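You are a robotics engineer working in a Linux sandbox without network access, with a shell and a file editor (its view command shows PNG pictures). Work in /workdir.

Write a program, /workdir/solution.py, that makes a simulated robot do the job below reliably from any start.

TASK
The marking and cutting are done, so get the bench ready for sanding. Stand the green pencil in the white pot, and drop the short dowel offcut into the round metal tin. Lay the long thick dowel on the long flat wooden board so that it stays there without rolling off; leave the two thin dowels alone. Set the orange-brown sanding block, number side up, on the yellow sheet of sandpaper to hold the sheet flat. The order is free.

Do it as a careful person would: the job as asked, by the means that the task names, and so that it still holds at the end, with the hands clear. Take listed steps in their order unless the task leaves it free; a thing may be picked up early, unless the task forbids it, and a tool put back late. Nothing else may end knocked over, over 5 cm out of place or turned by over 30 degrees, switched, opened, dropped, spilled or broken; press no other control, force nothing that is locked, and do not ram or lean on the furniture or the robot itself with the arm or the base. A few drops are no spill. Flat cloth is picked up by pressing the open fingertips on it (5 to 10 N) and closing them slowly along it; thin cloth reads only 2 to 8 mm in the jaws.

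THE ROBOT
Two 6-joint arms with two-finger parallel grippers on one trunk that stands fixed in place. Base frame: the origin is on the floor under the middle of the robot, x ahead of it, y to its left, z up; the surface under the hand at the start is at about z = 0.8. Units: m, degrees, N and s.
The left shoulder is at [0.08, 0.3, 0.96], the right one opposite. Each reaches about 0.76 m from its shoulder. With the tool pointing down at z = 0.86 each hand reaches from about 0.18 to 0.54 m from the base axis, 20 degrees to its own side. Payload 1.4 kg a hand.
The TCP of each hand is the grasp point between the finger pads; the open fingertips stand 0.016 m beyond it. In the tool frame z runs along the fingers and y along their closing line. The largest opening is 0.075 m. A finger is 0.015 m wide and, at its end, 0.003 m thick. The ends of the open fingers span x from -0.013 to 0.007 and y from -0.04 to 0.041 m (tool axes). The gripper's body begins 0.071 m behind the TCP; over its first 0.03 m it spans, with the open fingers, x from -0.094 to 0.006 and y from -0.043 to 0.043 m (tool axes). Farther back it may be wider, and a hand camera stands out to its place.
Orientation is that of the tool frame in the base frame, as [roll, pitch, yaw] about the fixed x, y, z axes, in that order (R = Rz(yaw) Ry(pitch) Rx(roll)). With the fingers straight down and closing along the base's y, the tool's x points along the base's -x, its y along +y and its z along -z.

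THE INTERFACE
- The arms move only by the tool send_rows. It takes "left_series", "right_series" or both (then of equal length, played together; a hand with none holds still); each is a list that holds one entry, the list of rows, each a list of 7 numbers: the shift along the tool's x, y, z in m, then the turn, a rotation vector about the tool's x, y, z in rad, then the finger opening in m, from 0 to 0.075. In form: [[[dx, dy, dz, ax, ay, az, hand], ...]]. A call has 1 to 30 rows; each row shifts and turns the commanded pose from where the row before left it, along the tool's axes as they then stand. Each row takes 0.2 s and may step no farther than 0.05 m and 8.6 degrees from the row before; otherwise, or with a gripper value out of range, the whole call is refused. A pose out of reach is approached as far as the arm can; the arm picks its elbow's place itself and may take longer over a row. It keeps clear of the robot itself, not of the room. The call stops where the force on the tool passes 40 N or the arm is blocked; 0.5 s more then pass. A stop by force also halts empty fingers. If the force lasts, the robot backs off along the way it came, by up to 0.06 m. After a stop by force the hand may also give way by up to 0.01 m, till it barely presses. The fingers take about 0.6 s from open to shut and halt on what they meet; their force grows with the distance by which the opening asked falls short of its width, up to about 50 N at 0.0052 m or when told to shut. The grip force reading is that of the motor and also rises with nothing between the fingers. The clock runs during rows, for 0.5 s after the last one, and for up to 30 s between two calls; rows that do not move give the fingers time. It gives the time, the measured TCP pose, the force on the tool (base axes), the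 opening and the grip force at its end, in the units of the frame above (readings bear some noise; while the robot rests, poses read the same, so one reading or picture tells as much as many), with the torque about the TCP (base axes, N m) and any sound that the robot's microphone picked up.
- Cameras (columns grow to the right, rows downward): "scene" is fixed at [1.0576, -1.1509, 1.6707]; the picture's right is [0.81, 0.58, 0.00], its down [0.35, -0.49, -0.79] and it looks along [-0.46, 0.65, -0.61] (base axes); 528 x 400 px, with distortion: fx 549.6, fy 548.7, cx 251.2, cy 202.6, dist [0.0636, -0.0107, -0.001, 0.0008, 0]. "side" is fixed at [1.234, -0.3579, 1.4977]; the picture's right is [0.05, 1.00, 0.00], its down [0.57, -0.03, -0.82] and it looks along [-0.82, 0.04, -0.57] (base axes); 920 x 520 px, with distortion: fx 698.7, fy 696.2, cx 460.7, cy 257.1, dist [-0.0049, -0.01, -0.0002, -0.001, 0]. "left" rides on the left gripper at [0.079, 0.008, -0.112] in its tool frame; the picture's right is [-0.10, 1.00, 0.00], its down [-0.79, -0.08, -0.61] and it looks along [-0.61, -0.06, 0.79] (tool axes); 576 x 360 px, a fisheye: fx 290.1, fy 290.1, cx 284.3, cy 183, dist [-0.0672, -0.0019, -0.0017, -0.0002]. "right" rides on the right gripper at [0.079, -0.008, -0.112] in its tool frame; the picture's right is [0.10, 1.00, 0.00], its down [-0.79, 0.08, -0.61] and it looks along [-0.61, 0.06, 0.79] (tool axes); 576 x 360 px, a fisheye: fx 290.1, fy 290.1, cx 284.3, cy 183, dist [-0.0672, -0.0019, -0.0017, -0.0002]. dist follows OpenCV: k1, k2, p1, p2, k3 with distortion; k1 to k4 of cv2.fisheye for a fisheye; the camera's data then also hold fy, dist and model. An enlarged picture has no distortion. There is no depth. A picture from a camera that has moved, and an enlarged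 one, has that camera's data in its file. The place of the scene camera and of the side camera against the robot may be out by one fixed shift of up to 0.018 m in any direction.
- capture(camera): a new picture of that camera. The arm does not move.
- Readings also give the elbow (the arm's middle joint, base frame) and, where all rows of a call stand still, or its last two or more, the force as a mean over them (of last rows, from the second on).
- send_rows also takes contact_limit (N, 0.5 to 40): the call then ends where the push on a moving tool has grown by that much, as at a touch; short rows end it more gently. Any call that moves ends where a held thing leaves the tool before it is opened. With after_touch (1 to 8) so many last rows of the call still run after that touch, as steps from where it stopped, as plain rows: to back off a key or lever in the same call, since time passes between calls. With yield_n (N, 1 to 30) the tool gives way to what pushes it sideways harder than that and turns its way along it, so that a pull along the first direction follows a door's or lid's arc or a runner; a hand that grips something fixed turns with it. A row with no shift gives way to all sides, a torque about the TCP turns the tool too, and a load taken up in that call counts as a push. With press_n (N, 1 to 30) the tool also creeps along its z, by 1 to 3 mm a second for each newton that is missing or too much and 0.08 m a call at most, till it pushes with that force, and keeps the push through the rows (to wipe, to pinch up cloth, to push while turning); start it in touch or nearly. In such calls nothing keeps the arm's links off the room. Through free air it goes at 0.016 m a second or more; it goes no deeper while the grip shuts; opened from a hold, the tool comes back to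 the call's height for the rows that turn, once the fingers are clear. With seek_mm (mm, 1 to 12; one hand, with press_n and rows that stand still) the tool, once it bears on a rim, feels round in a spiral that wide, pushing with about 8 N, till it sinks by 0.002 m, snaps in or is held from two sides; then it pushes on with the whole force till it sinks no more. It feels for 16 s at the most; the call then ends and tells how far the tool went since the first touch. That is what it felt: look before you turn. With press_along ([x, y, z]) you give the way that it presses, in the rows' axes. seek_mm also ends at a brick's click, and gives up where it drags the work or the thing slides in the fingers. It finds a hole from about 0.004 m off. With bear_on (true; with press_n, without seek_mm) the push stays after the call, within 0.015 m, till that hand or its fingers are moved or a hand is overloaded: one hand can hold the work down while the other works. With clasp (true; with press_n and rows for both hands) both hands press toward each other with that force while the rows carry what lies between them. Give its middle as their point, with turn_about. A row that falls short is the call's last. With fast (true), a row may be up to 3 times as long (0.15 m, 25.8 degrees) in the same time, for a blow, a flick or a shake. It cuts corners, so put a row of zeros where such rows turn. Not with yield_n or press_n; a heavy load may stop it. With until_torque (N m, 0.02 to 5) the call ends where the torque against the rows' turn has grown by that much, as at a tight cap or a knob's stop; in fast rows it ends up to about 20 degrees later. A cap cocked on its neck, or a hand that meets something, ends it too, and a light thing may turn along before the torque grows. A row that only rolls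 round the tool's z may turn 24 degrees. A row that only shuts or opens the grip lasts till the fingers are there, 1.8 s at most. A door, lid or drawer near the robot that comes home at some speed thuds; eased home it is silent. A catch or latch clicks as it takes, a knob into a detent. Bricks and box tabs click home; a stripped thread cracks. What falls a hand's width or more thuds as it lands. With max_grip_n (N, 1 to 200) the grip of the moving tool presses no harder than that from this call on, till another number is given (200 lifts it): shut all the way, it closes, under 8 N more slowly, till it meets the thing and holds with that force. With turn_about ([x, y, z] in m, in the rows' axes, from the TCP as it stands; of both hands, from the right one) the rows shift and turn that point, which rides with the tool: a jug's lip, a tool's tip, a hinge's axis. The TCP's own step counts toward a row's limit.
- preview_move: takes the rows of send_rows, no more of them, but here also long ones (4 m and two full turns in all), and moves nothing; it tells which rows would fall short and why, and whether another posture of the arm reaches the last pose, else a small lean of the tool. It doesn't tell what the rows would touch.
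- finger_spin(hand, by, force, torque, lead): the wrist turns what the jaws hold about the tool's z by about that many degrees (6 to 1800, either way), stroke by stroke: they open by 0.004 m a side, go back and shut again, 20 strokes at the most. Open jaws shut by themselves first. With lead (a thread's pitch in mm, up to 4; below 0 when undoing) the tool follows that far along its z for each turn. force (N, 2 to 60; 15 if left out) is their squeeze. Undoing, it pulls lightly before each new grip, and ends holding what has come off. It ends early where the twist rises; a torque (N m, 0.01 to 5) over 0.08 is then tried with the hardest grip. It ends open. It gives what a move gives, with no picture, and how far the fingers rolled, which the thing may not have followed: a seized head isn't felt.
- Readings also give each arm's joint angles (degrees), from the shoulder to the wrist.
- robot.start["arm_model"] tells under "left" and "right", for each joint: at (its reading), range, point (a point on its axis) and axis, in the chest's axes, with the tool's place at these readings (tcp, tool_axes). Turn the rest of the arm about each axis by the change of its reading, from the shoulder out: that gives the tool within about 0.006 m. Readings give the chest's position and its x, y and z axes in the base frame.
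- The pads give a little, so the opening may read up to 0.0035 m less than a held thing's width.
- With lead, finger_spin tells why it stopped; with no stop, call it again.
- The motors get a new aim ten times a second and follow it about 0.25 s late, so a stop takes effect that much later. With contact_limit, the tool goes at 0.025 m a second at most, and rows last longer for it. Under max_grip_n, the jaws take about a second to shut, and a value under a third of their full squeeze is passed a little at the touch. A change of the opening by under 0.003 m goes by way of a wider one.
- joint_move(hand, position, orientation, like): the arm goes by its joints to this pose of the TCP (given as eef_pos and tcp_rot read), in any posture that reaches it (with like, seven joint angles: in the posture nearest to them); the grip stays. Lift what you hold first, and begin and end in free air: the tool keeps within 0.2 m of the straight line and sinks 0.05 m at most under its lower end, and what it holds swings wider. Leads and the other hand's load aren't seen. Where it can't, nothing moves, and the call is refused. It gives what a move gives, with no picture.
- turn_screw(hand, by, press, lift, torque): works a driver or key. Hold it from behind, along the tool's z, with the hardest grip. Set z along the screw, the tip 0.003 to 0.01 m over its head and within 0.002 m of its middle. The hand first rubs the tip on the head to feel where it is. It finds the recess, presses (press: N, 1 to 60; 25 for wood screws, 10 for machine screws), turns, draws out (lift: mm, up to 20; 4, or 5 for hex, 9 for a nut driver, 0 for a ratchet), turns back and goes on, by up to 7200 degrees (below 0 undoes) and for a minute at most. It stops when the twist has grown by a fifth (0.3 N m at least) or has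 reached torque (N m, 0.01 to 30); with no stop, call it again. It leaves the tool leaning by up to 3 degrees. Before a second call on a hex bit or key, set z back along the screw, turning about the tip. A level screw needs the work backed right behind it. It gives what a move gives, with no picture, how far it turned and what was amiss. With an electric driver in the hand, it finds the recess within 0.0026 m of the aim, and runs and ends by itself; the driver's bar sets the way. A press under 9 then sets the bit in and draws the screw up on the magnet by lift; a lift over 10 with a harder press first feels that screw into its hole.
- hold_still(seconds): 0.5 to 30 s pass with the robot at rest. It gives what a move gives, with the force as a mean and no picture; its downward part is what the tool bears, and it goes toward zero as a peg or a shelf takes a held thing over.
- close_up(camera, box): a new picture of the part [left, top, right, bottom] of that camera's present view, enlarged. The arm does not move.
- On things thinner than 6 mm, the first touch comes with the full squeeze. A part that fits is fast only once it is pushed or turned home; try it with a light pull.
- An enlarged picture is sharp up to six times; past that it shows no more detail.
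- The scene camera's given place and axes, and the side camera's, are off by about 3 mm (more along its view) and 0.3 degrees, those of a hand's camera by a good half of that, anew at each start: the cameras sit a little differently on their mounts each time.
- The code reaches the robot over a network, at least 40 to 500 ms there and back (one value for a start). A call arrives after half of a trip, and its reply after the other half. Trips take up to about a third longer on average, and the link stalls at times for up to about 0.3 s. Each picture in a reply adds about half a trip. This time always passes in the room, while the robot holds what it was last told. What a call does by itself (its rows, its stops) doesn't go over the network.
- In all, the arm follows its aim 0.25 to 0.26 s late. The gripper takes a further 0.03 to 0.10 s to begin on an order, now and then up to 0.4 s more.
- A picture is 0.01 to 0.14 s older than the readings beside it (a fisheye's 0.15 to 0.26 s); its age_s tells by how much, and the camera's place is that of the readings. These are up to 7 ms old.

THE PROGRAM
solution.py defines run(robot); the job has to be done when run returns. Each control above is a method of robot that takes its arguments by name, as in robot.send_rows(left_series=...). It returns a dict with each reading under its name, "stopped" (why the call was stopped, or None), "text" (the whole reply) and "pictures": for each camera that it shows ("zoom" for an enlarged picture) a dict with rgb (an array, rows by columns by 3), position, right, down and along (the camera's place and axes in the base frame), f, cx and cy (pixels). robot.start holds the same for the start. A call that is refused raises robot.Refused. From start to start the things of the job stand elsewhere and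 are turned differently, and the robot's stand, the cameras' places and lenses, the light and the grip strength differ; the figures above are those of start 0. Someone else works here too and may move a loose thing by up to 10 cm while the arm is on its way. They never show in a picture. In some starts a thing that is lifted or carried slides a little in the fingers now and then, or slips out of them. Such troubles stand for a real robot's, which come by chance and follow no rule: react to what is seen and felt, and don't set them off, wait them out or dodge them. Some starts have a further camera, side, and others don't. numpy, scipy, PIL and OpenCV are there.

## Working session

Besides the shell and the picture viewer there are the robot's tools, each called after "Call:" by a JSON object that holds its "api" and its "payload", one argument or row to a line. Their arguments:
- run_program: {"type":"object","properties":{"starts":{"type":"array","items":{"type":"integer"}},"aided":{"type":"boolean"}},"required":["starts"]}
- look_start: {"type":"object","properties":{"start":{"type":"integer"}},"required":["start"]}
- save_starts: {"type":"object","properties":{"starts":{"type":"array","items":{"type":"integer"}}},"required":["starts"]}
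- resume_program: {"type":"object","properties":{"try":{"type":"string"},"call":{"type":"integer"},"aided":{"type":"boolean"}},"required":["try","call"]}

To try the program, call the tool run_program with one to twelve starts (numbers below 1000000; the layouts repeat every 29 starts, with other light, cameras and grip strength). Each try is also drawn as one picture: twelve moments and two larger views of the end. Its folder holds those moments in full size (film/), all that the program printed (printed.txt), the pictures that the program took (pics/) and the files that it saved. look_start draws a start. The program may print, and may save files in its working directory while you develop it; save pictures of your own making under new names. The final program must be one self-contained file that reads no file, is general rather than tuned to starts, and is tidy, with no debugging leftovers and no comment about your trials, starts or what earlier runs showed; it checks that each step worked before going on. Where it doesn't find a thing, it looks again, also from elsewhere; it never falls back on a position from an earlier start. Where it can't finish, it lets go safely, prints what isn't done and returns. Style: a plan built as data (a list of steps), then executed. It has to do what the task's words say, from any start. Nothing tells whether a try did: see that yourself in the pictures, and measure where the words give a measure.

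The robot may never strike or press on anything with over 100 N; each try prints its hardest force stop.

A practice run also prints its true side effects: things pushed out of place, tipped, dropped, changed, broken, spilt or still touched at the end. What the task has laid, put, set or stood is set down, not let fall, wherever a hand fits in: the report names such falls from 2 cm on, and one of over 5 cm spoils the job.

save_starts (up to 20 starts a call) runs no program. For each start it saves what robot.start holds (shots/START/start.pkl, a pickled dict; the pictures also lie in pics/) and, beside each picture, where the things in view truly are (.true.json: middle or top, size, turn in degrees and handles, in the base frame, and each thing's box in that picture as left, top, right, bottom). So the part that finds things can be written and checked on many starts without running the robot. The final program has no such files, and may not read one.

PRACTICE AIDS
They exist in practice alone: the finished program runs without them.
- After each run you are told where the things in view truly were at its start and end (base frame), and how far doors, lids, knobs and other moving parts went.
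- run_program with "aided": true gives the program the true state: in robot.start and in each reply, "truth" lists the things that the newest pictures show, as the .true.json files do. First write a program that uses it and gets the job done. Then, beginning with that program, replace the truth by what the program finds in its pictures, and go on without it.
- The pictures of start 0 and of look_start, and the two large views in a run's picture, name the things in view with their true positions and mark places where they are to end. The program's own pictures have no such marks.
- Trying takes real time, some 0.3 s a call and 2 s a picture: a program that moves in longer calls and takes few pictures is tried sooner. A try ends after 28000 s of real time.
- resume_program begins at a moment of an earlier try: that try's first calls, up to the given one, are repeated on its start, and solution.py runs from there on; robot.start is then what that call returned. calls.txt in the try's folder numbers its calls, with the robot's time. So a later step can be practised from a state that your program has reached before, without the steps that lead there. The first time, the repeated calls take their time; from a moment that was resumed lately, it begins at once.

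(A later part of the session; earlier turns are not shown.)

Call:
{"api": "run_program", "payload": {
  "starts": [332,333,334,335,336,337,338,339,340,341,342,343]
}}

```text
start 332: the program ran to its end; ended at 2790 s after 1032 calls; force stops 0; side effects: rail on the floor; picture: runs/034_start332/film.png
truly, at the start (base frame, m): pencil middle [0.625, -0.399, 0.804], turned 178.0 degrees; pen pot middle [0.557, -0.606, 0.85], turned 57.0 degrees; dowel end middle [0.601, -0.457, 0.815], turned 34.0 degrees; scrap tin middle [0.632, -0.298, 0.835], turned -98.0 degrees; thick four-spot dowel middle [0.45, -0.38, 0.816], turned 90.0 degrees; backer board top top [0.331, -0.382, 0.838], turned 93.0 degrees; coarse sanding block middle [0.566, 0.094, 0.816], turned 31.0 degrees; sandpaper sheet middle [0.57, -0.16, 0.8], its own corners [[0.649, -0.204, 0.8], [0.629, -0.091, 0.8], [0.491, -0.115, 0.8], [0.511, -0.229, 0.8]], 100% lying open; tape measure middle [0.34, 0.27, 0.833], turned 110.0 degrees; sander switch middle [0.451, 0.457, 0.887], slid to 0.0 (shut 0.0, open 0.016); palm sander middle [0.415, 0.474, 0.867], turned 164.0 degrees; battery pack middle [0.339, 0.518, 0.885], turned 162.0 degrees; backer board middle [0.331, -0.382, 0.819], turned 93.0 degrees; fine sanding block middle [0.7, 0.28, 0.816], turned 82.0 degrees; cordless drill middle [0.399, -0.908, 0.936], turned -62.0 degrees; battery pack middle [0.398, -0.906, 0.823], turned -62.0 degrees
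truly, at the end (base frame, m): pencil middle [0.562, -0.587, 0.884], turned 92.0 degrees; pen pot middle [0.557, -0.606, 0.85], turned 57.0 degrees; dowel end middle [0.639, -0.297, 0.819], turned 64.0 degrees; scrap tin middle [0.632, -0.298, 0.835], turned -98.0 degrees; thick four-spot dowel middle [0.204, -0.502, 0.016], turned 82.0 degrees; backer board top top [0.331, -0.382, 0.838], turned 93.0 degrees; coarse sanding block middle [0.568, -0.159, 0.816], turned 12.0 degrees; sandpaper sheet middle [0.57, -0.16, 0.8], its own corners [[0.649, -0.204, 0.8], [0.629, -0.091, 0.8], [0.491, -0.115, 0.801], [0.511, -0.229, 0.8]], 100% lying open; tape measure middle [0.34, 0.27, 0.833], turned 110.0 degrees; backer board middle [0.331, -0.382, 0.819], turned 93.0 degrees; sander switch middle [0.451, 0.457, 0.887], slid to 0.0 (shut 0.0, open 0.016); palm sander middle [0.415, 0.474, 0.867], turned 164.0 degrees
truly, parts that move: sander switch slides from 0 (shut) to 16 (open) mm: 0 at the start, 0 to 0 on the way, 0 at the end; drill direction switch slides from -6 (shut) to 6 (open) mm: 6 at the start, 6 to 6 on the way, 6 at the end; drill speed switch slides from 0 (shut) to 14 (open) mm: 0 at the start, 0 to 0 on the way, 0 at the end; spare bar clamp release lever turns from 0 (shut) to 22 (open) degrees: -0 at the start, -0 to -0 on the way, -0 at the end
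While trying to lay the thick dowel on the board: the dowel slipped out of the fingers
While trying to lay the thick dowel on the board: the dowel cannot be found
While trying to lay the thick dowel on the board: the dowel cannot be found
While trying to lay the thick dowel on the board: the dowel cannot be found
While trying to lay the thick dowel on the board: the dowel cannot be found
While trying to lay the thick dowel on the board: the dowel cannot be found
While trying to set the sanding block on the sandpaper: the block slipped out of the fingers
While trying to lay the thick dowel on the board: the dowel cannot be found
While trying to lay the thick dowel on the board: the dowel cannot be found
While trying to lay the thick dowel on the board: the dowel cannot be found
While trying to lay the thick dowel on the board: the dowel cannot be found
While trying to lay the thick dowel on the board: the dowel cannot be found
While trying to lay the thick dowel on the board: the dowel cannot be found
While trying to lay the thick dowel on the board: the dowel cannot be found
While trying to lay the thick dowel on the board: the dowel cannot be found
While trying to lay the thick dowel on the board: the dowel cannot be found
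While trying to lay the thick dowel on the board: the dowel cannot be found
While trying to lay the thick dowel on the board: the dowel cannot be found
While trying to lay the thick dowel on the board: the dowel cannot be found
While trying to lay the thick dowel on the board: the dowel cannot be found
While trying to lay the thick dowel on the board: the dowel cannot be found
While trying to lay the thick dowel on the board: the dowel cannot be found
Not done: lay the thick dowel on the board

start 333: the program ran to its end; ended at 311 s after 174 calls; force stops 0; side effects: none; picture: runs/034_start333/film.png
truly, at the start (base frame, m): pencil middle [0.47, -0.36, 0.804], turned 90.0 degrees; pen pot middle [0.512, -0.566, 0.85], turned -136.0 degrees; dowel end middle [0.525, -0.43, 0.815], turned 0.0 degrees; scrap tin middle [0.567, -0.325, 0.835], turned 74.0 degrees; thick four-spot dowel middle [0.4, -0.33, 0.816], turned 90.0 degrees; backer board top top [0.281, -0.332, 0.838], turned 93.0 degrees; coarse sanding block middle [0.511, 0.041, 0.816], turned 148.0 degrees; sandpaper sheet middle [0.52, -0.11, 0.8], its own corners [[0.599, -0.154, 0.8], [0.579, -0.041, 0.8], [0.441, -0.065, 0.8], [0.461, -0.179, 0.8]], 100% lying open; tape measure middle [0.29, 0.32, 0.833], turned 110.0 degrees; sander switch middle [0.401, 0.507, 0.887], slid to 0.0 (shut 0.0, open 0.016); palm sander middle [0.365, 0.524, 0.867], turned 164.0 degrees; fine sanding block middle [0.65, 0.33, 0.816], turned 82.0 degrees; cordless drill middle [0.349, -0.858, 0.936], turned -62.0 degrees; drill direction switch middle [0.351, -0.85, 0.962], slid to 0.006 (shut -0.006, open 0.006); battery pack middle [0.348, -0.856, 0.823], turned -62.0 degrees; battery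 pack middle [0.289, 0.568, 0.885], turned 162.0 degrees
truly, at the end (base frame, m): pencil middle [0.502, -0.551, 0.882], turned -62.0 degrees; pen pot middle [0.512, -0.566, 0.85], turned -136.0 degrees; dowel end middle [0.576, -0.35, 0.819], turned 47.0 degrees; scrap tin middle [0.567, -0.325, 0.835], turned 74.0 degrees; thick four-spot dowel middle [0.28, -0.331, 0.854], turned 93.0 degrees; backer board top top [0.281, -0.332, 0.838], turned 93.0 degrees; coarse sanding block middle [0.518, -0.11, 0.816], turned 179.0 degrees; sandpaper sheet middle [0.52, -0.11, 0.8], its own corners [[0.599, -0.154, 0.8], [0.579, -0.041, 0.8], [0.441, -0.065, 0.8], [0.461, -0.179, 0.8]], 100% lying open; tape measure middle [0.29, 0.32, 0.833], turned 110.0 degrees; backer board middle [0.281, -0.332, 0.819], turned 93.0 degrees; sander switch middle [0.401, 0.507, 0.887], slid to 0.0 (shut 0.0, open 0.016); palm sander middle [0.365, 0.524, 0.867], turned 164.0 degrees; battery pack middle [0.289, 0.568, 0.885], turned 162.0 degrees; fine sanding block middle [0.65, 0.33, 0.816], turned 82.0 degrees
truly, parts that move: sander switch slides from 0 (shut) to 16 (open) mm: 0 at the start, 0 to 0 on the way, 0 at the end; drill direction switch slides from -6 (shut) to 6 (open) mm: 6 at the start, 6 to 6 on the way, 6 at the end; drill trigger slides from 0 (shut) to 10 (open) mm: -0 at the start, -0 to -0 on the way, -0 at the end; drill speed switch slides from 0 (shut) to 14 (open) mm: 0 at the start, 0 to 0 on the way, 0 at the end
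The bench is ready for sanding.

start 334: the program ran to its end; ended at 295 s after 176 calls; force stops 0; side effects: none; picture: runs/034_start334/film.png
truly, at the start (base frame, m): pencil middle [0.471, -0.375, 0.804], turned 91.0 degrees; pen pot middle [0.521, -0.658, 0.85], turned 30.0 degrees; dowel end middle [0.559, -0.448, 0.815], turned -34.0 degrees; scrap tin middle [0.546, -0.329, 0.835], turned 178.0 degrees; thick four-spot dowel middle [0.388, -0.297, 0.816], turned -88.0 degrees; backer board top top [0.281, -0.382, 0.838], turned 93.0 degrees; coarse sanding block middle [0.513, 0.043, 0.816], turned -11.0 degrees; sandpaper sheet middle [0.52, -0.16, 0.8], its own corners [[0.599, -0.204, 0.8], [0.579, -0.091, 0.8], [0.441, -0.115, 0.8], [0.461, -0.229, 0.8]], 100% lying open; tape measure middle [0.29, 0.27, 0.833], turned 110.0 degrees; sander switch middle [0.401, 0.457, 0.887], slid to 0.0 (shut 0.0, open 0.016); backer board middle [0.281, -0.382, 0.819], turned 93.0 degrees; palm sander middle [0.365, 0.474, 0.867], turned 164.0 degrees; battery pack middle [0.289, 0.518, 0.885], turned 162.0 degrees; fine sanding block middle [0.65, 0.28, 0.816], turned 82.0 degrees; thin dowel middle [0.697, -0.29, 0.808], turned 90.0 degrees; thin dowel middle [0.736, -0.32, 0.808], turned 90.0 degrees
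truly, at the end (base frame, m): pencil middle [0.532, -0.672, 0.883], turned 124.0 degrees; pen pot middle [0.521, -0.658, 0.85], turned 30.0 degrees; dowel end middle [0.547, -0.33, 0.819], turned 44.0 degrees; scrap tin middle [0.546, -0.329, 0.835], turned 178.0 degrees; thick four-spot dowel middle [0.283, -0.381, 0.854], turned -87.0 degrees; backer board top top [0.281, -0.382, 0.838], turned 93.0 degrees; coarse sanding block middle [0.5, -0.162, 0.816], turned 9.0 degrees; sandpaper sheet middle [0.52, -0.16, 0.8], its own corners [[0.598, -0.205, 0.8], [0.579, -0.092, 0.8], [0.441, -0.115, 0.801], [0.46, -0.228, 0.8]], 100% lying open; tape measure middle [0.29, 0.27, 0.833], turned 110.0 degrees; sander switch middle [0.401, 0.457, 0.887], slid to 0.0 (shut 0.0, open 0.016); backer board middle [0.281, -0.382, 0.819], turned 93.0 degrees; palm sander middle [0.365, 0.474, 0.867], turned 164.0 degrees; battery pack middle [0.289, 0.518, 0.885], turned 162.0 degrees; fine sanding block middle [0.65, 0.28, 0.816], turned 82.0 degrees
truly, parts that move: sander switch slides from 0 (shut) to 16 (open) mm: 0 at the start, 0 to 0 on the way, 0 at the end; drill direction switch slides from -6 (shut) to 6 (open) mm: 6 at the start, 6 to 6 on the way, 6 at the end; drill speed switch slides from 0 (shut) to 14 (open) mm: 0 at the start, 0 to 0 on the way, 0 at the end; drill trigger slides from 0 (shut) to 10 (open) mm: -0 at the start, -0 to -0 on the way, -0 at the end; spare bar clamp release lever turns from 0 (shut) to 22 (open) degrees: -0 at the start, -0 to -0 on the way, -0 at the end
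The bench is ready for sanding.

start 335: the program ran to its end; ended at 309 s after 183 calls; force stops 0; side effects: none; picture: runs/034_start335/film.png
truly, at the start (base frame, m): pencil middle [0.512, -0.416, 0.804], turned -106.0 degrees; pen pot middle [0.622, -0.64, 0.85], turned -112.0 degrees; dowel end middle [0.683, -0.431, 0.815], turned 58.0 degrees; scrap tin middle [0.635, -0.307, 0.835], turned -127.0 degrees; thick four-spot dowel middle [0.45, -0.38, 0.816], turned 90.0 degrees; backer board top top [0.331, -0.382, 0.838], turned 93.0 degrees; coarse sanding block middle [0.488, 0.088, 0.816], turned -6.0 degrees; sandpaper sheet middle [0.57, -0.16, 0.8], its own corners [[0.649, -0.204, 0.8], [0.629, -0.091, 0.8], [0.491, -0.115, 0.8], [0.511, -0.229, 0.8]], 100% lying open; tape measure middle [0.34, 0.27, 0.833], turned 110.0 degrees; sander switch middle [0.451, 0.457, 0.887], slid to 0.0 (shut 0.0, open 0.016); palm sander middle [0.415, 0.474, 0.867], turned 164.0 degrees; battery pack middle [0.339, 0.518, 0.885], turned 162.0 degrees; backer board middle [0.331, -0.382, 0.819], turned 93.0 degrees; fine sanding block middle [0.7, 0.28, 0.816], turned 82.0 degrees; cordless drill middle [0.399, -0.908, 0.936], turned -62.0 degrees; battery pack middle [0.398, -0.906, 0.823], turned -62.0 degrees
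truly, at the end (base frame, m): pencil middle [0.605, -0.632, 0.883], turned 151.0 degrees; pen pot middle [0.622, -0.64, 0.85], turned -111.0 degrees; dowel end middle [0.611, -0.305, 0.82], turned 99.0 degrees; scrap tin middle [0.635, -0.307, 0.835], turned -127.0 degrees; thick four-spot dowel middle [0.334, -0.383, 0.854], turned 93.0 degrees; backer board top top [0.331, -0.382, 0.838], turned 93.0 degrees; coarse sanding block middle [0.577, -0.159, 0.816], turned 10.0 degrees; sandpaper sheet middle [0.57, -0.16, 0.8], its own corners [[0.649, -0.204, 0.8], [0.629, -0.091, 0.8], [0.491, -0.115, 0.801], [0.511, -0.228, 0.8]], 100% lying open; tape measure middle [0.34, 0.27, 0.833], turned 110.0 degrees; backer board middle [0.331, -0.382, 0.819], turned 93.0 degrees; sander switch middle [0.451, 0.457, 0.887], slid to 0.0 (shut 0.0, open 0.016); battery pack middle [0.339, 0.518, 0.885], turned 162.0 degrees; palm sander middle [0.415, 0.474, 0.867], turned 164.0 degrees
truly, parts that move: sander switch slides from 0 (shut) to 16 (open) mm: 0 at the start, 0 to 0 on the way, 0 at the end; drill direction switch slides from -6 (shut) to 6 (open) mm: 6 at the start, 6 to 6 on the way, 6 at the end; drill speed switch slides from 0 (shut) to 14 (open) mm: 0 at the start, 0 to 0 on the way, 0 at the end; drill trigger slides from 0 (shut) to 10 (open) mm: -0 at the start, -0 to -0 on the way, -0 at the end; spare bar clamp release lever turns from 0 (shut) to 22 (open) degrees: -0 at the start, -0 to -0 on the way, -0 at the end
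The bench is ready for sanding.

start 336: the program ran to its end; ended at 364 s after 183 calls; force stops 0; side effects: none; picture: runs/034_start336/film.png
truly, at the start (base frame, m): pencil middle [0.534, -0.419, 0.804], turned -176.0 degrees; pen pot middle [0.496, -0.589, 0.85], turned -26.0 degrees; dowel end middle [0.611, -0.523, 0.815], turned -107.0 degrees; scrap tin middle [0.528, -0.306, 0.835], turned -89.0 degrees; thick four-spot dowel middle [0.4, -0.33, 0.816], turned 90.0 degrees; backer board top top [0.281, -0.332, 0.838], turned 93.0 degrees; coarse sanding block middle [0.558, 0.153, 0.816], turned 48.0 degrees; sandpaper sheet middle [0.52, -0.11, 0.8], its own corners [[0.599, -0.154, 0.8], [0.579, -0.041, 0.8], [0.441, -0.065, 0.8], [0.461, -0.179, 0.8]], 100% lying open; tape measure middle [0.29, 0.32, 0.833], turned 110.0 degrees; sander switch middle [0.401, 0.507, 0.887], slid to 0.0 (shut 0.0, open 0.016); palm sander middle [0.365, 0.524, 0.867], turned 164.0 degrees; fine sanding block middle [0.65, 0.33, 0.816], turned 82.0 degrees; cordless drill middle [0.349, -0.858, 0.936], turned -62.0 degrees; battery pack middle [0.348, -0.856, 0.823], turned -62.0 degrees; drill direction switch middle [0.351, -0.85, 0.962], slid to 0.006 (shut -0.006, open 0.006); battery pack middle [0.289, 0.568, 0.885], turned 162.0 degrees
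truly, at the end (base frame, m): pencil middle [0.504, -0.573, 0.884], turned 61.0 degrees; pen pot middle [0.496, -0.589, 0.85], turned -26.0 degrees; dowel end middle [0.52, -0.311, 0.819], turned -57.0 degrees; scrap tin middle [0.528, -0.306, 0.835], turned -89.0 degrees; thick four-spot dowel middle [0.281, -0.332, 0.854], turned 93.0 degrees; backer board top top [0.281, -0.332, 0.838], turned 93.0 degrees; coarse sanding block middle [0.517, -0.109, 0.816], turned -10.0 degrees; sandpaper sheet middle [0.52, -0.11, 0.8], its own corners [[0.599, -0.155, 0.8], [0.579, -0.041, 0.8], [0.441, -0.065, 0.8], [0.461, -0.178, 0.8]], 100% lying open; tape measure middle [0.29, 0.32, 0.833], turned 110.0 degrees; backer board middle [0.281, -0.332, 0.819], turned 93.0 degrees; sander switch middle [0.401, 0.507, 0.887], slid to 0.0 (shut 0.0, open 0.016); palm sander middle [0.365, 0.524, 0.867], turned 164.0 degrees; battery pack middle [0.289, 0.568, 0.885], turned 162.0 degrees; fine sanding block middle [0.65, 0.33, 0.816], turned 82.0 degrees
truly, parts that move: sander switch slides from 0 (shut) to 16 (open) mm: 0 at the start, 0 to 0 on the way, 0 at the end; drill direction switch slides from -6 (shut) to 6 (open) mm: 6 at the start, 6 to 6 on the way, 6 at the end; drill trigger slides from 0 (shut) to 10 (open) mm: -0 at the start, -0 to -0 on the way, -0 at the end; spare bar clamp release lever turns from 0 (shut) to 22 (open) degrees: -0 at the start, -0 to -0 on the way, -0 at the end; drill speed switch slides from 0 (shut) to 14 (open) mm: 0 at the start, 0 to 0 on the way, 0 at the end
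The bench is ready for sanding.

start 337: the program ran to its end; ended at 381 s after 183 calls; force stops 0; side effects: none; picture: runs/034_start337/film.png
truly, at the start (base frame, m): pencil middle [0.529, -0.322, 0.804], turned -75.0 degrees; pen pot middle [0.551, -0.697, 0.85], turned -72.0 degrees; dowel end middle [0.685, -0.574, 0.815], turned 121.0 degrees; scrap tin middle [0.64, -0.316, 0.835], turned -4.0 degrees; thick four-spot dowel middle [0.45, -0.38, 0.816], turned 90.0 degrees; backer board top top [0.331, -0.382, 0.838], turned 93.0 degrees; coarse sanding block middle [0.629, 0.075, 0.816], turned -107.0 degrees; sandpaper sheet middle [0.57, -0.16, 0.8], its own corners [[0.649, -0.204, 0.8], [0.629, -0.091, 0.8], [0.491, -0.115, 0.8], [0.511, -0.229, 0.8]], 100% lying open; tape measure middle [0.34, 0.27, 0.833], turned 110.0 degrees; backer board middle [0.331, -0.382, 0.819], turned 93.0 degrees; sander switch middle [0.451, 0.457, 0.887], slid to 0.0 (shut 0.0, open 0.016); palm sander middle [0.415, 0.474, 0.867], turned 164.0 degrees; battery pack middle [0.339, 0.518, 0.885], turned 162.0 degrees; fine sanding block middle [0.7, 0.28, 0.816], turned 82.0 degrees; thin dowel middle [0.747, -0.29, 0.808], turned 90.0 degrees; thin dowel middle [0.786, -0.32, 0.808], turned 90.0 degrees
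truly, at the end (base frame, m): pencil middle [0.567, -0.704, 0.883], turned 152.0 degrees; pen pot middle [0.551, -0.697, 0.85], turned -72.0 degrees; dowel end middle [0.614, -0.308, 0.819], turned 88.0 degrees; scrap tin middle [0.64, -0.316, 0.835], turned -4.0 degrees; thick four-spot dowel middle [0.332, -0.381, 0.854], turned 93.0 degrees; backer board top top [0.331, -0.382, 0.838], turned 93.0 degrees; coarse sanding block middle [0.566, -0.165, 0.816], turned -141.0 degrees; sandpaper sheet middle [0.57, -0.16, 0.8], its own corners [[0.649, -0.204, 0.8], [0.629, -0.091, 0.8], [0.491, -0.115, 0.801], [0.511, -0.228, 0.8]], 100% lying open; tape measure middle [0.34, 0.27, 0.833], turned 110.0 degrees; backer board middle [0.331, -0.382, 0.819], turned 93.0 degrees; sander switch middle [0.451, 0.457, 0.887], slid to 0.0 (shut 0.0, open 0.016); battery pack middle [0.339, 0.518, 0.885], turned 162.0 degrees; palm sander middle [0.415, 0.474, 0.867], turned 164.0 degrees
truly, parts that move: sander switch slides from 0 (shut) to 16 (open) mm: 0 at the start, 0 to 0 on the way, 0 at the end; spare bar clamp release lever turns from 0 (shut) to 22 (open) degrees: -0 at the start, -0 to -0 on the way, -0 at the end; drill speed switch slides from 0 (shut) to 14 (open) mm: 0 at the start, 0 to 0 on the way, 0 at the end; drill chuck turns from 0 (shut) to 360 (open) degrees: 0 at the start, 0 to 0 on the way, 0 at the end; drill direction switch slides from -6 (shut) to 6 (open) mm: 6 at the start, 6 to 6 on the way, 6 at the end; drill trigger slides from 0 (shut) to 10 (open) mm: -0 at the start, -0 to -0 on the way, -0 at the end
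The bench is ready for sanding.

start 338: the program ran to its end; ended at 357 s after 188 calls; force stops 0; side effects: none; picture: runs/034_start338/film.png
truly, at the start (base frame, m): pencil middle [0.559, -0.421, 0.804], turned -150.0 degrees; pen pot middle [0.593, -0.705, 0.85], turned 149.0 degrees; dowel end middle [0.605, -0.514, 0.815], turned -144.0 degrees; scrap tin middle [0.594, -0.287, 0.835], turned 98.0 degrees; thick four-spot dowel middle [0.45, -0.38, 0.816], turned 90.0 degrees; backer board top top [0.331, -0.382, 0.838], turned 93.0 degrees; coarse sanding block middle [0.633, 0.005, 0.816], turned 56.0 degrees; sandpaper sheet middle [0.57, -0.16, 0.8], its own corners [[0.649, -0.204, 0.8], [0.629, -0.091, 0.8], [0.491, -0.115, 0.8], [0.511, -0.229, 0.8]], 100% lying open; tape measure middle [0.34, 0.27, 0.833], turned 110.0 degrees; sander switch middle [0.451, 0.457, 0.887], slid to 0.0 (shut 0.0, open 0.016); palm sander middle [0.415, 0.474, 0.867], turned 164.0 degrees; battery pack middle [0.339, 0.518, 0.885], turned 162.0 degrees; backer board middle [0.331, -0.382, 0.819], turned 93.0 degrees; fine sanding block middle [0.7, 0.28, 0.816], turned 82.0 degrees; cordless drill middle [0.399, -0.908, 0.936], turned -62.0 degrees; battery pack middle [0.398, -0.906, 0.823], turned -62.0 degrees
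truly, at the end (base frame, m): pencil middle [0.605, -0.718, 0.882], turned 134.0 degrees; pen pot middle [0.593, -0.705, 0.85], turned 149.0 degrees; dowel end middle [0.59, -0.284, 0.819], turned -131.0 degrees; scrap tin middle [0.594, -0.287, 0.835], turned 98.0 degrees; thick four-spot dowel middle [0.332, -0.382, 0.854], turned 93.0 degrees; backer board top top [0.331, -0.382, 0.838], turned 93.0 degrees; coarse sanding block middle [0.562, -0.162, 0.816], turned 20.0 degrees; sandpaper sheet middle [0.57, -0.16, 0.8], its own corners [[0.649, -0.204, 0.8], [0.629, -0.091, 0.8], [0.491, -0.116, 0.801], [0.511, -0.229, 0.8]], 100% lying open; tape measure middle [0.34, 0.27, 0.833], turned 110.0 degrees; backer board middle [0.331, -0.382, 0.819], turned 93.0 degrees; sander switch middle [0.451, 0.457, 0.887], slid to 0.0 (shut 0.0, open 0.016); palm sander middle [0.415, 0.474, 0.867], turned 164.0 degrees
truly, parts that move: sander switch slides from 0 (shut) to 16 (open) mm: 0 at the start, 0 to 0 on the way, 0 at the end; drill direction switch slides from -6 (shut) to 6 (open) mm: 6 at the start, 6 to 6 on the way, 6 at the end; spare bar clamp release lever turns from 0 (shut) to 22 (open) degrees: -0 at the start, -0 to -0 on the way, -0 at the end; spare bar clamp trigger turns from 0 (shut) to 24 (open) degrees: -0 at the start, -0 to -0 on the way, -0 at the end; drill speed switch slides from 0 (shut) to 14 (open) mm: 0 at the start, 0 to 0 on the way, 0 at the end; drill trigger slides from 0 (shut) to 10 (open) mm: -0 at the start, -0 to -0 on the way, -0 at the end; drill chuck turns from 0 (shut) to 360 (open) degrees: 0 at the start, 0 to 0 on the way, 0 at the end; spare bar clamp sliding jaw slides from 0 (shut) to 155 (open) mm: 35 at the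 start, 35 to 35 on the way, 35 at the end
The bench is ready for sanding.

start 339: the program ran to its end; ended at 440 s after 216 calls; force stops 0; side effects: none; picture: runs/034_start339/film.png
truly, at the start (base frame, m): pencil middle [0.503, -0.363, 0.804], turned -103.0 degrees; pen pot middle [0.582, -0.701, 0.85], turned 92.0 degrees; dowel end middle [0.544, -0.49, 0.815], turned 163.0 degrees; scrap tin middle [0.639, -0.335, 0.835], turned 37.0 degrees; thick four-spot dowel middle [0.45, -0.38, 0.816], turned 90.0 degrees; backer board top top [0.331, -0.382, 0.838], turned 93.0 degrees; coarse sanding block middle [0.471, 0.091, 0.816], turned 137.0 degrees; sandpaper sheet middle [0.57, -0.16, 0.8], its own corners [[0.649, -0.204, 0.8], [0.629, -0.091, 0.8], [0.491, -0.115, 0.8], [0.511, -0.229, 0.8]], 100% lying open; tape measure middle [0.34, 0.27, 0.833], turned 110.0 degrees; sander switch middle [0.451, 0.457, 0.887], slid to 0.0 (shut 0.0, open 0.016); palm sander middle [0.415, 0.474, 0.867], turned 164.0 degrees; battery pack middle [0.339, 0.518, 0.885], turned 162.0 degrees; backer board middle [0.331, -0.382, 0.819], turned 93.0 degrees; fine sanding block middle [0.7, 0.28, 0.816], turned 82.0 degrees; cordless drill middle [0.399, -0.908, 0.936], turned -62.0 degrees; battery pack middle [0.398, -0.906, 0.823], turned -62.0 degrees
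truly, at the end (base frame, m): pencil middle [0.581, -0.705, 0.895], turned -13.0 degrees; pen pot middle [0.582, -0.701, 0.85], turned 92.0 degrees; dowel end middle [0.633, -0.335, 0.825], turned -71.0 degrees; scrap tin middle [0.639, -0.335, 0.835], turned 37.0 degrees; thick four-spot dowel middle [0.332, -0.382, 0.854], turned 93.0 degrees; backer board top top [0.331, -0.382, 0.838], turned 93.0 degrees; coarse sanding block middle [0.571, -0.16, 0.816], turned 9.0 degrees; sandpaper sheet middle [0.569, -0.16, 0.8], its own corners [[0.648, -0.204, 0.8], [0.628, -0.091, 0.8], [0.49, -0.116, 0.801], [0.511, -0.229, 0.8]], 100% lying open; tape measure middle [0.34, 0.27, 0.833], turned 110.0 degrees; backer board middle [0.331, -0.382, 0.819], turned 93.0 degrees; sander switch middle [0.451, 0.457, 0.887], slid to 0.0 (shut 0.0, open 0.016); battery pack middle [0.339, 0.518, 0.885], turned 162.0 degrees; palm sander middle [0.415, 0.474, 0.867], turned 164.0 degrees
truly, parts that move: sander switch slides from 0 (shut) to 16 (open) mm: 0 at the start, 0 to 0 on the way, 0 at the end; drill direction switch slides from -6 (shut) to 6 (open) mm: 6 at the start, 6 to 6 on the way, 6 at the end; drill trigger slides from 0 (shut) to 10 (open) mm: -0 at the start, -0 to -0 on the way, -0 at the end; spare bar clamp release lever turns from 0 (shut) to 22 (open) degrees: -0 at the start, -0 to -0 on the way, -0 at the end; drill speed switch slides from 0 (shut) to 14 (open) mm: 0 at the start, 0 to 0 on the way, 0 at the end
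The bench is ready for sanding.

start 340: the program ran to its end; ended at 308 s after 172 calls; force stops 0; side effects: none; picture: runs/034_start340/film.png
truly, at the start (base frame, m): pencil middle [0.47, -0.41, 0.804], turned 90.0 degrees; pen pot middle [0.492, -0.68, 0.85], turned 8.0 degrees; dowel end middle [0.601, -0.494, 0.815], turned -54.0 degrees; scrap tin middle [0.539, -0.326, 0.835], turned -87.0 degrees; thick four-spot dowel middle [0.4, -0.38, 0.816], turned 90.0 degrees; backer board top top [0.281, -0.382, 0.838], turned 93.0 degrees; coarse sanding block middle [0.584, -0.006, 0.816], turned -142.0 degrees; sandpaper sheet middle [0.52, -0.16, 0.8], its own corners [[0.599, -0.204, 0.8], [0.579, -0.091, 0.8], [0.441, -0.115, 0.8], [0.461, -0.229, 0.8]], 100% lying open; tape measure middle [0.29, 0.27, 0.833], turned 110.0 degrees; backer board middle [0.281, -0.382, 0.819], turned 93.0 degrees; sander switch middle [0.401, 0.457, 0.887], slid to 0.0 (shut 0.0, open 0.016); palm sander middle [0.365, 0.474, 0.867], turned 164.0 degrees; battery pack middle [0.289, 0.518, 0.885], turned 162.0 degrees; fine sanding block middle [0.65, 0.28, 0.816], turned 82.0 degrees; thin dowel middle [0.697, -0.29, 0.808], turned 90.0 degrees; thin dowel middle [0.736, -0.32, 0.808], turned 90.0 degrees
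truly, at the end (base frame, m): pencil middle [0.486, -0.663, 0.882], turned -82.0 degrees; pen pot middle [0.492, -0.68, 0.85], turned 8.0 degrees; dowel end middle [0.527, -0.34, 0.825], turned 7.0 degrees; scrap tin middle [0.539, -0.326, 0.835], turned -87.0 degrees; thick four-spot dowel middle [0.28, -0.381, 0.854], turned 93.0 degrees; backer board top top [0.281, -0.382, 0.838], turned 93.0 degrees; coarse sanding block middle [0.527, -0.158, 0.816], turned -171.0 degrees; sandpaper sheet middle [0.521, -0.159, 0.8], its own corners [[0.599, -0.204, 0.8], [0.58, -0.09, 0.8], [0.442, -0.114, 0.801], [0.461, -0.227, 0.8]], 100% lying open; tape measure middle [0.29, 0.27, 0.833], turned 110.0 degrees; sander switch middle [0.401, 0.457, 0.887], slid to 0.0 (shut 0.0, open 0.016); backer board middle [0.281, -0.382, 0.819], turned 93.0 degrees; palm sander middle [0.365, 0.474, 0.867], turned 164.0 degrees; battery pack middle [0.289, 0.518, 0.885], turned 162.0 degrees; fine sanding block middle [0.65, 0.28, 0.816], turned 82.0 degrees
truly, parts that move: sander switch slides from 0 (shut) to 16 (open) mm: 0 at the start, 0 to 0 on the way, 0 at the end; drill speed switch slides from 0 (shut) to 14 (open) mm: 0 at the start, 0 to 0 on the way, 0 at the end; drill direction switch slides from -6 (shut) to 6 (open) mm: 6 at the start, 6 to 6 on the way, 6 at the end; drill chuck turns from 0 (shut) to 360 (open) degrees: 0 at the start, 0 to 0 on the way, 0 at the end; drill trigger slides from 0 (shut) to 10 (open) mm: -0 at the start, -0 to -0 on the way, -0 at the end
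The bench is ready for sanding.

start 341: the program ran to its end; ended at 352 s after 199 calls; force stops 0; side effects: none; picture: runs/034_start341/film.png
truly, at the start (base frame, m): pencil middle [0.479, -0.253, 0.804], turned 90.0 degrees; pen pot middle [0.613, -0.497, 0.85], turned -21.0 degrees; dowel end middle [0.586, -0.383, 0.815], turned 29.0 degrees; scrap tin middle [0.562, -0.216, 0.835], turned 3.0 degrees; thick four-spot dowel middle [0.4, -0.23, 0.816], turned 90.0 degrees; backer board top top [0.281, -0.232, 0.838], turned 93.0 degrees; coarse sanding block middle [0.571, 0.179, 0.816], turned 29.0 degrees; sandpaper sheet middle [0.52, -0.01, 0.8], its own corners [[0.599, -0.054, 0.8], [0.579, 0.059, 0.8], [0.441, 0.035, 0.8], [0.461, -0.079, 0.8]], 100% lying open; backer board middle [0.281, -0.232, 0.819], turned 93.0 degrees; tape measure middle [0.29, 0.42, 0.833], turned 110.0 degrees; fine sanding block middle [0.65, 0.43, 0.816], turned 82.0 degrees; palm sander middle [0.365, 0.624, 0.867], turned 164.0 degrees; thin dowel middle [0.697, -0.14, 0.808], turned 90.0 degrees; thin dowel middle [0.736, -0.17, 0.808], turned 90.0 degrees
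truly, at the end (base frame, m): pencil middle [0.595, -0.498, 0.882], turned -3.0 degrees; pen pot middle [0.613, -0.497, 0.85], turned -21.0 degrees; dowel end middle [0.575, -0.239, 0.82], turned 50.0 degrees; scrap tin middle [0.562, -0.216, 0.835], turned 3.0 degrees; thick four-spot dowel middle [0.283, -0.232, 0.854], turned 93.0 degrees; backer board top top [0.281, -0.232, 0.838], turned 93.0 degrees; coarse sanding block middle [0.517, -0.013, 0.816], turned 10.0 degrees; sandpaper sheet middle [0.52, -0.01, 0.8], its own corners [[0.599, -0.055, 0.8], [0.579, 0.059, 0.8], [0.441, 0.034, 0.801], [0.461, -0.079, 0.8]], 100% lying open; backer board middle [0.281, -0.232, 0.819], turned 93.0 degrees; tape measure middle [0.29, 0.42, 0.833], turned 110.0 degrees; fine sanding block middle [0.65, 0.43, 0.816], turned 82.0 degrees
truly, parts that move: drill direction switch slides from -6 (shut) to 6 (open) mm: 6 at the start, 6 to 6 on the way, 6 at the end; drill trigger slides from 0 (shut) to 10 (open) mm: -0 at the start, -0 to -0 on the way, -0 at the end; drill speed switch slides from 0 (shut) to 14 (open) mm: 0 at the start, 0 to 0 on the way, 0 at the end; spare bar clamp release lever turns from 0 (shut) to 22 (open) degrees: -0 at the start, -0 to -0 on the way, -0 at the end; sander switch slides from 0 (shut) to 16 (open) mm: 0 at the start, 0 to 0 on the way, 0 at the end; spare bar clamp trigger turns from 0 (shut) to 24 (open) degrees: -0 at the start, -0 to -0 on the way, -0 at the end; spare bar clamp sliding jaw slides from 0 (shut) to 155 (open) mm: 35 at the start, 35 to 35 on the way, 35 at the end
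While trying to lay the thick dowel on the board: the dowel slipped out of the fingers
The bench is ready for sanding.

start 342: the program ran to its end; ended at 352 s after 171 calls; force stops 0; side effects: none; picture: runs/034_start342/film.png
truly, at the start (base frame, m): pencil middle [0.447, -0.324, 0.804], turned 94.0 degrees; pen pot middle [0.571, -0.633, 0.85], turned 103.0 degrees; dowel end middle [0.648, -0.504, 0.815], turned -36.0 degrees; scrap tin middle [0.569, -0.281, 0.835], turned -162.0 degrees; thick four-spot dowel middle [0.4, -0.33, 0.816], turned 90.0 degrees; backer board top top [0.281, -0.332, 0.838], turned 93.0 degrees; coarse sanding block middle [0.467, 0.134, 0.816], turned -17.0 degrees; sandpaper sheet middle [0.52, -0.11, 0.8], its own corners [[0.599, -0.154, 0.8], [0.579, -0.041, 0.8], [0.441, -0.065, 0.8], [0.461, -0.179, 0.8]], 100% lying open; tape measure middle [0.29, 0.32, 0.833], turned 110.0 degrees; backer board middle [0.281, -0.332, 0.819], turned 93.0 degrees; sander switch middle [0.401, 0.507, 0.887], slid to 0.0 (shut 0.0, open 0.016); palm sander middle [0.365, 0.524, 0.867], turned 164.0 degrees; fine sanding block middle [0.65, 0.33, 0.816], turned 82.0 degrees; battery pack middle [0.289, 0.568, 0.885], turned 162.0 degrees; thin dowel middle [0.697, -0.24, 0.808], turned 90.0 degrees; thin dowel middle [0.736, -0.27, 0.808], turned 90.0 degrees
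truly, at the end (base frame, m): pencil middle [0.576, -0.637, 0.895], turned 166.0 degrees; pen pot middle [0.571, -0.633, 0.85], turned 103.0 degrees; dowel end middle [0.549, -0.264, 0.819], turned -158.0 degrees; scrap tin middle [0.569, -0.281, 0.835], turned -163.0 degrees; thick four-spot dowel middle [0.282, -0.331, 0.854], turned 93.0 degrees; backer board top top [0.281, -0.332, 0.838], turned 93.0 degrees; coarse sanding block middle [0.519, -0.109, 0.816], turned -20.0 degrees; sandpaper sheet middle [0.52, -0.11, 0.8], its own corners [[0.599, -0.155, 0.8], [0.579, -0.042, 0.8], [0.441, -0.066, 0.8], [0.461, -0.179, 0.8]], 100% lying open; tape measure middle [0.29, 0.32, 0.833], turned 110.0 degrees; backer board middle [0.281, -0.332, 0.819], turned 93.0 degrees; sander switch middle [0.401, 0.507, 0.887], slid to 0.0 (shut 0.0, open 0.016); palm sander middle [0.365, 0.524, 0.867], turned 164.0 degrees; battery pack middle [0.289, 0.568, 0.885], turned 162.0 degrees; fine sanding block middle [0.65, 0.33, 0.816], turned 82.0 degrees
truly, parts that move: sander switch slides from 0 (shut) to 16 (open) mm: 0 at the start, 0 to 0 on the way, 0 at the end; drill direction switch slides from -6 (shut) to 6 (open) mm: 6 at the start, 6 to 6 on the way, 6 at the end; spare bar clamp release lever turns from 0 (shut) to 22 (open) degrees: -0 at the start, -0 to -0 on the way, -0 at the end; drill speed switch slides from 0 (shut) to 14 (open) mm: 0 at the start, 0 to 0 on the way, 0 at the end; drill trigger slides from 0 (shut) to 10 (open) mm: -0 at the start, -0 to -0 on the way, -0 at the end; spare bar clamp trigger turns from 0 (shut) to 24 (open) degrees: -0 at the start, -0 to -0 on the way, -0 at the end
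The bench is ready for sanding.

start 343: the program ran to its end; ended at 390 s after 195 calls; force stops 0; side effects: none; picture: runs/034_start343/film.png
truly, at the start (base frame, m): pencil middle [0.446, -0.407, 0.804], turned 90.0 degrees; pen pot middle [0.589, -0.602, 0.85], turned -167.0 degrees; dowel end middle [0.579, -0.496, 0.815], turned 11.0 degrees; scrap tin middle [0.555, -0.397, 0.835], turned -11.0 degrees; thick four-spot dowel middle [0.4, -0.38, 0.816], turned 90.0 degrees; backer board top top [0.281, -0.382, 0.838], turned 93.0 degrees; coarse sanding block middle [0.483, 0.062, 0.816], turned 162.0 degrees; sandpaper sheet middle [0.52, -0.16, 0.8], its own corners [[0.599, -0.204, 0.8], [0.579, -0.091, 0.8], [0.441, -0.115, 0.8], [0.461, -0.229, 0.8]], 100% lying open; tape measure middle [0.29, 0.27, 0.833], turned 110.0 degrees; backer board middle [0.281, -0.382, 0.819], turned 93.0 degrees; sander switch middle [0.401, 0.457, 0.887], slid to 0.0 (shut 0.0, open 0.016); palm sander middle [0.365, 0.474, 0.867], turned 164.0 degrees; battery pack middle [0.289, 0.518, 0.885], turned 162.0 degrees; fine sanding block middle [0.65, 0.28, 0.816], turned 82.0 degrees; thin dowel middle [0.697, -0.29, 0.808], turned 90.0 degrees; thin dowel middle [0.736, -0.32, 0.808], turned 90.0 degrees
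truly, at the end (base frame, m): pencil middle [0.587, -0.599, 0.895], turned -127.0 degrees; pen pot middle [0.589, -0.602, 0.85], turned -166.0 degrees; dowel end middle [0.543, -0.376, 0.82], turned -162.0 degrees; scrap tin middle [0.555, -0.397, 0.835], turned -11.0 degrees; thick four-spot dowel middle [0.279, -0.382, 0.854], turned 93.0 degrees; backer board top top [0.281, -0.382, 0.838], turned 93.0 degrees; coarse sanding block middle [0.526, -0.157, 0.816], turned -170.0 degrees; sandpaper sheet middle [0.522, -0.167, 0.8], its own corners [[0.602, -0.209, 0.8], [0.58, -0.096, 0.8], [0.442, -0.124, 0.8], [0.465, -0.237, 0.8]], 100% lying open; tape measure middle [0.29, 0.27, 0.833], turned 110.0 degrees; sander switch middle [0.401, 0.457, 0.887], slid to 0.0 (shut 0.0, open 0.016); backer board middle [0.281, -0.382, 0.819], turned 93.0 degrees; palm sander middle [0.365, 0.474, 0.867], turned 164.0 degrees; battery pack middle [0.289, 0.518, 0.885], turned 162.0 degrees; fine sanding block middle [0.65, 0.28, 0.816], turned 82.0 degrees
truly, parts that move: sander switch slides from 0 (shut) to 16 (open) mm: 0 at the start, 0 to 0 on the way, 0 at the end; drill direction switch slides from -6 (shut) to 6 (open) mm: 6 at the start, 6 to 6 on the way, 6 at the end; drill speed switch slides from 0 (shut) to 14 (open) mm: 0 at the start, 0 to 0 on the way, 0 at the end; spare bar clamp release lever turns from 0 (shut) to 22 (open) degrees: -0 at the start, -0 to -0 on the way, -0 at the end
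The bench is ready for sanding.
```

View /workdir/runs/034_start332/film.png

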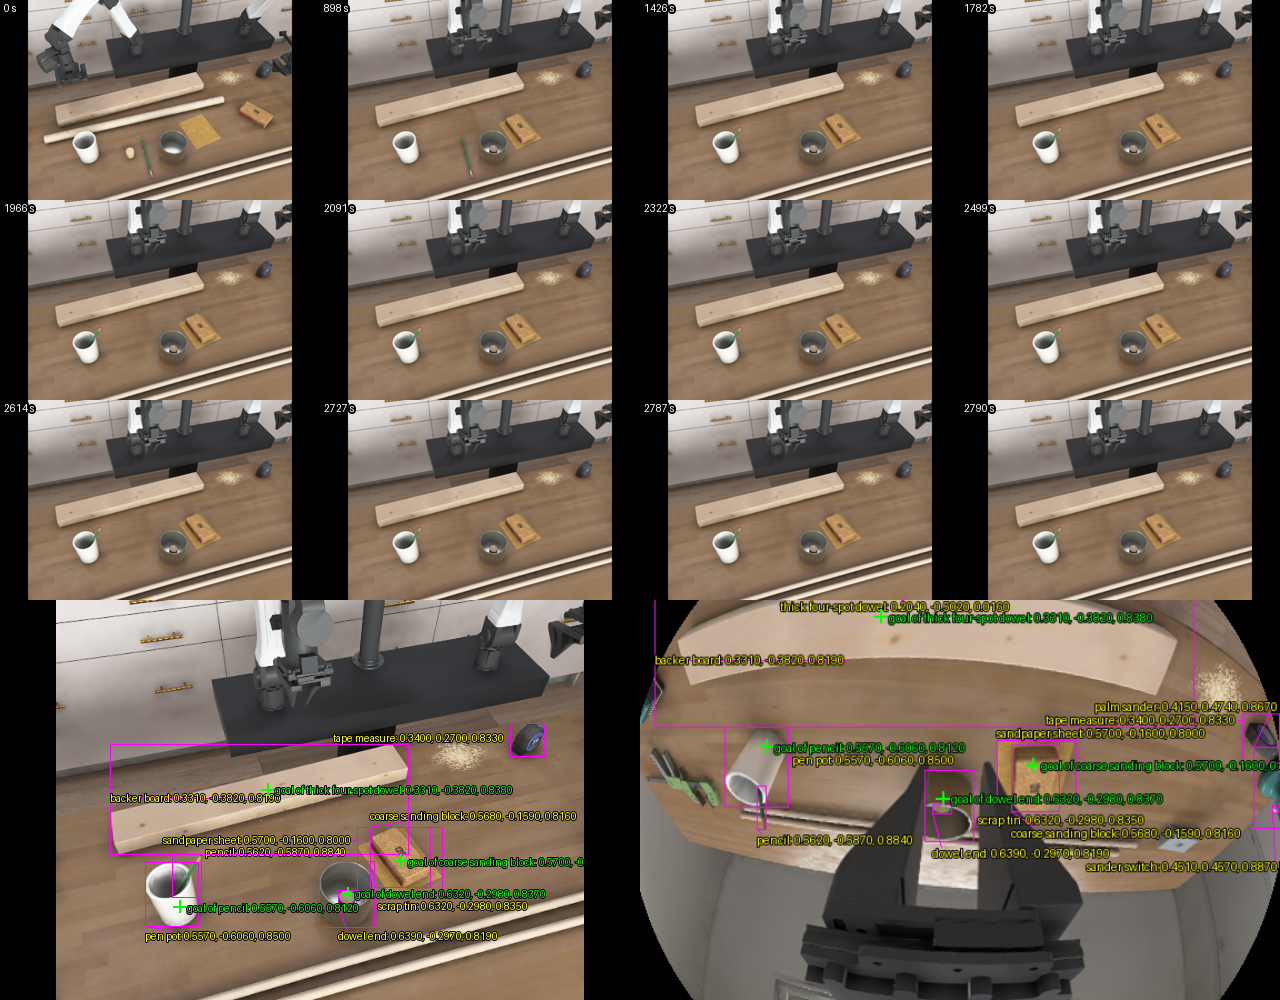

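```bash
cd /workdir; sed -n 1,70p runs/034_start332/calls.txt | cut -c1-260; ls runs/034_start332 runs/034_start332/film; ls runs/034_start332/pics | grep png | head -50; cat dev/pm.py; cat dev/sh.sh
```

```text
1 2.0 s send_rows
2 6.1 s send_rows
3 8.2 s send_rows
4 10.5 s send_rows
5 11.0 s capture
6 16.8 s capture
7 26.0 s send_rows
8 26.4 s capture
9 32.0 s send_rows
10 32.5 s capture
11 37.8 s send_rows
12 39.7 s send_rows
13 40.1 s capture
14 46.5 s send_rows
15 46.9 s capture
16 52.8 s send_rows
17 53.2 s capture
18 57.6 s send_rows
19 58.1 s capture
20 61.6 s send_rows
21 66.9 s send_rows
22 67.3 s capture
23 68.8 s capture
24 72.6 s send_rows
25 73.0 s capture
26 74.3 s capture
27 77.6 s send_rows
28 78.1 s capture
29 79.5 s capture
30 82.3 s send_rows
31 84.0 s send_rows
32 85.8 s send_rows
33 87.9 s send_rows
34 89.3 s send_rows
35 91.4 s send_rows
36 91.9 s capture
37 95.8 s send_rows
38 97.2 s send_rows
39 99.6 s send_rows
40 101.0 s send_rows
41 106.1 s send_rows
42 108.5 s hold_still
43 108.9 s capture
44 110.7 s capture
45 112.4 s capture
46 113.7 s capture
47 120.8 s send_rows
48 121.3 s capture
49 128.0 s send_rows
50 133.7 s send_rows
51 134.2 s capture
52 140.5 s send_rows
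53 142.6 s send_rows
54 142.9 s capture
55 146.8 s send_rows
56 147.3 s capture
57 153.1 s send_rows
58 153.5 s capture
59 158.7 s send_rows
60 161.9 s send_rows
61 162.4 s capture
62 166.1 s send_rows
63 166.5 s capture
64 172.1 s send_rows
65 172.6 s capture
66 173.9 s capture
67 175.7 s capture
68 177.1 s capture
69 184.2 s send_rows
70 184.6 s capture
runs/034_start332:
calls.txt
film
film.png
pics
printed.txt
solution.py

runs/034_start332/film:
00_0s.png
01_898s.png
02_1426s.png
03_1782s.png
04_1966s.png
05_2091s.png
06_2322s.png
07_2499s.png
08_2614s.png
09_2727s.png
10_2787s.png
11_2790s.png
000_left.png
000_right.png
000_scene.png
000_side.png
006_scene.png
007_side.png
011_left.png
014_left.png
018_right.png
021_right.png
024_right.png
026_scene.png
030_right.png
031_scene.png
033_right.png
034_scene.png
036_right.png
037_scene.png
046_right.png
055_scene.png
056_side.png
057_scene.png
058_side.png
061_right.png
065_right.png
069_right.png
071_right.png
074_right.png
078_left.png
080_left.png
083_scene.png
084_side.png
085_scene.png
086_side.png
088_right.png
092_right.png
094_right.png
097_right.png
1000_left.png
1002_left.png
1004_scene.png
1005_side.png
1006_scene.png
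1007_side.png
1009_right.png
100_left.png
1012_right.png
1014_right.png
1016_right.png
1019_left.png
# montage of a run's own pictures: pm.py RUN "name name" cols width
import sys,cv2,numpy as np,glob
run=glob.glob(f'/workdir/runs/{sys.argv[1]}')[0]; cols,wd=int(sys.argv[3]),int(sys.argv[4]); ims=[]
for n in sys.argv[2].split():
    im=cv2.imread(glob.glob(f'{run}/pics/{n}_*.png')[0]); s=min(wd/im.shape[1],wd*.66/im.shape[0]); im=cv2.resize(im,None,fx=s,fy=s,interpolation=cv2.INTER_CUBIC)
    c=np.zeros((int(wd*.66)+1,wd,3),np.uint8); c[:im.shape[0],:im.shape[1]]=im[:c.shape[0],:wd]; cv2.putText(c,n,(5,22),0,.7,(0,255,255),2); ims.append(c)
while len(ims)%cols: ims.append(ims[0]*0)
cv2.imwrite('/workdir/viz/a.png',np.vstack([np.hstack(ims[i:i+cols]) for i in range(0,len(ims),cols)]))
#!/bin/bash
awk -v a=$2 -v b=$3 '{n=$1; sub(/#/,"",n); n+=0; if(n>0)m=n; if(m>=a&&m<=b)print}' /workdir/runs/$1/trace.txt | cut -c1-${4:-150}
```

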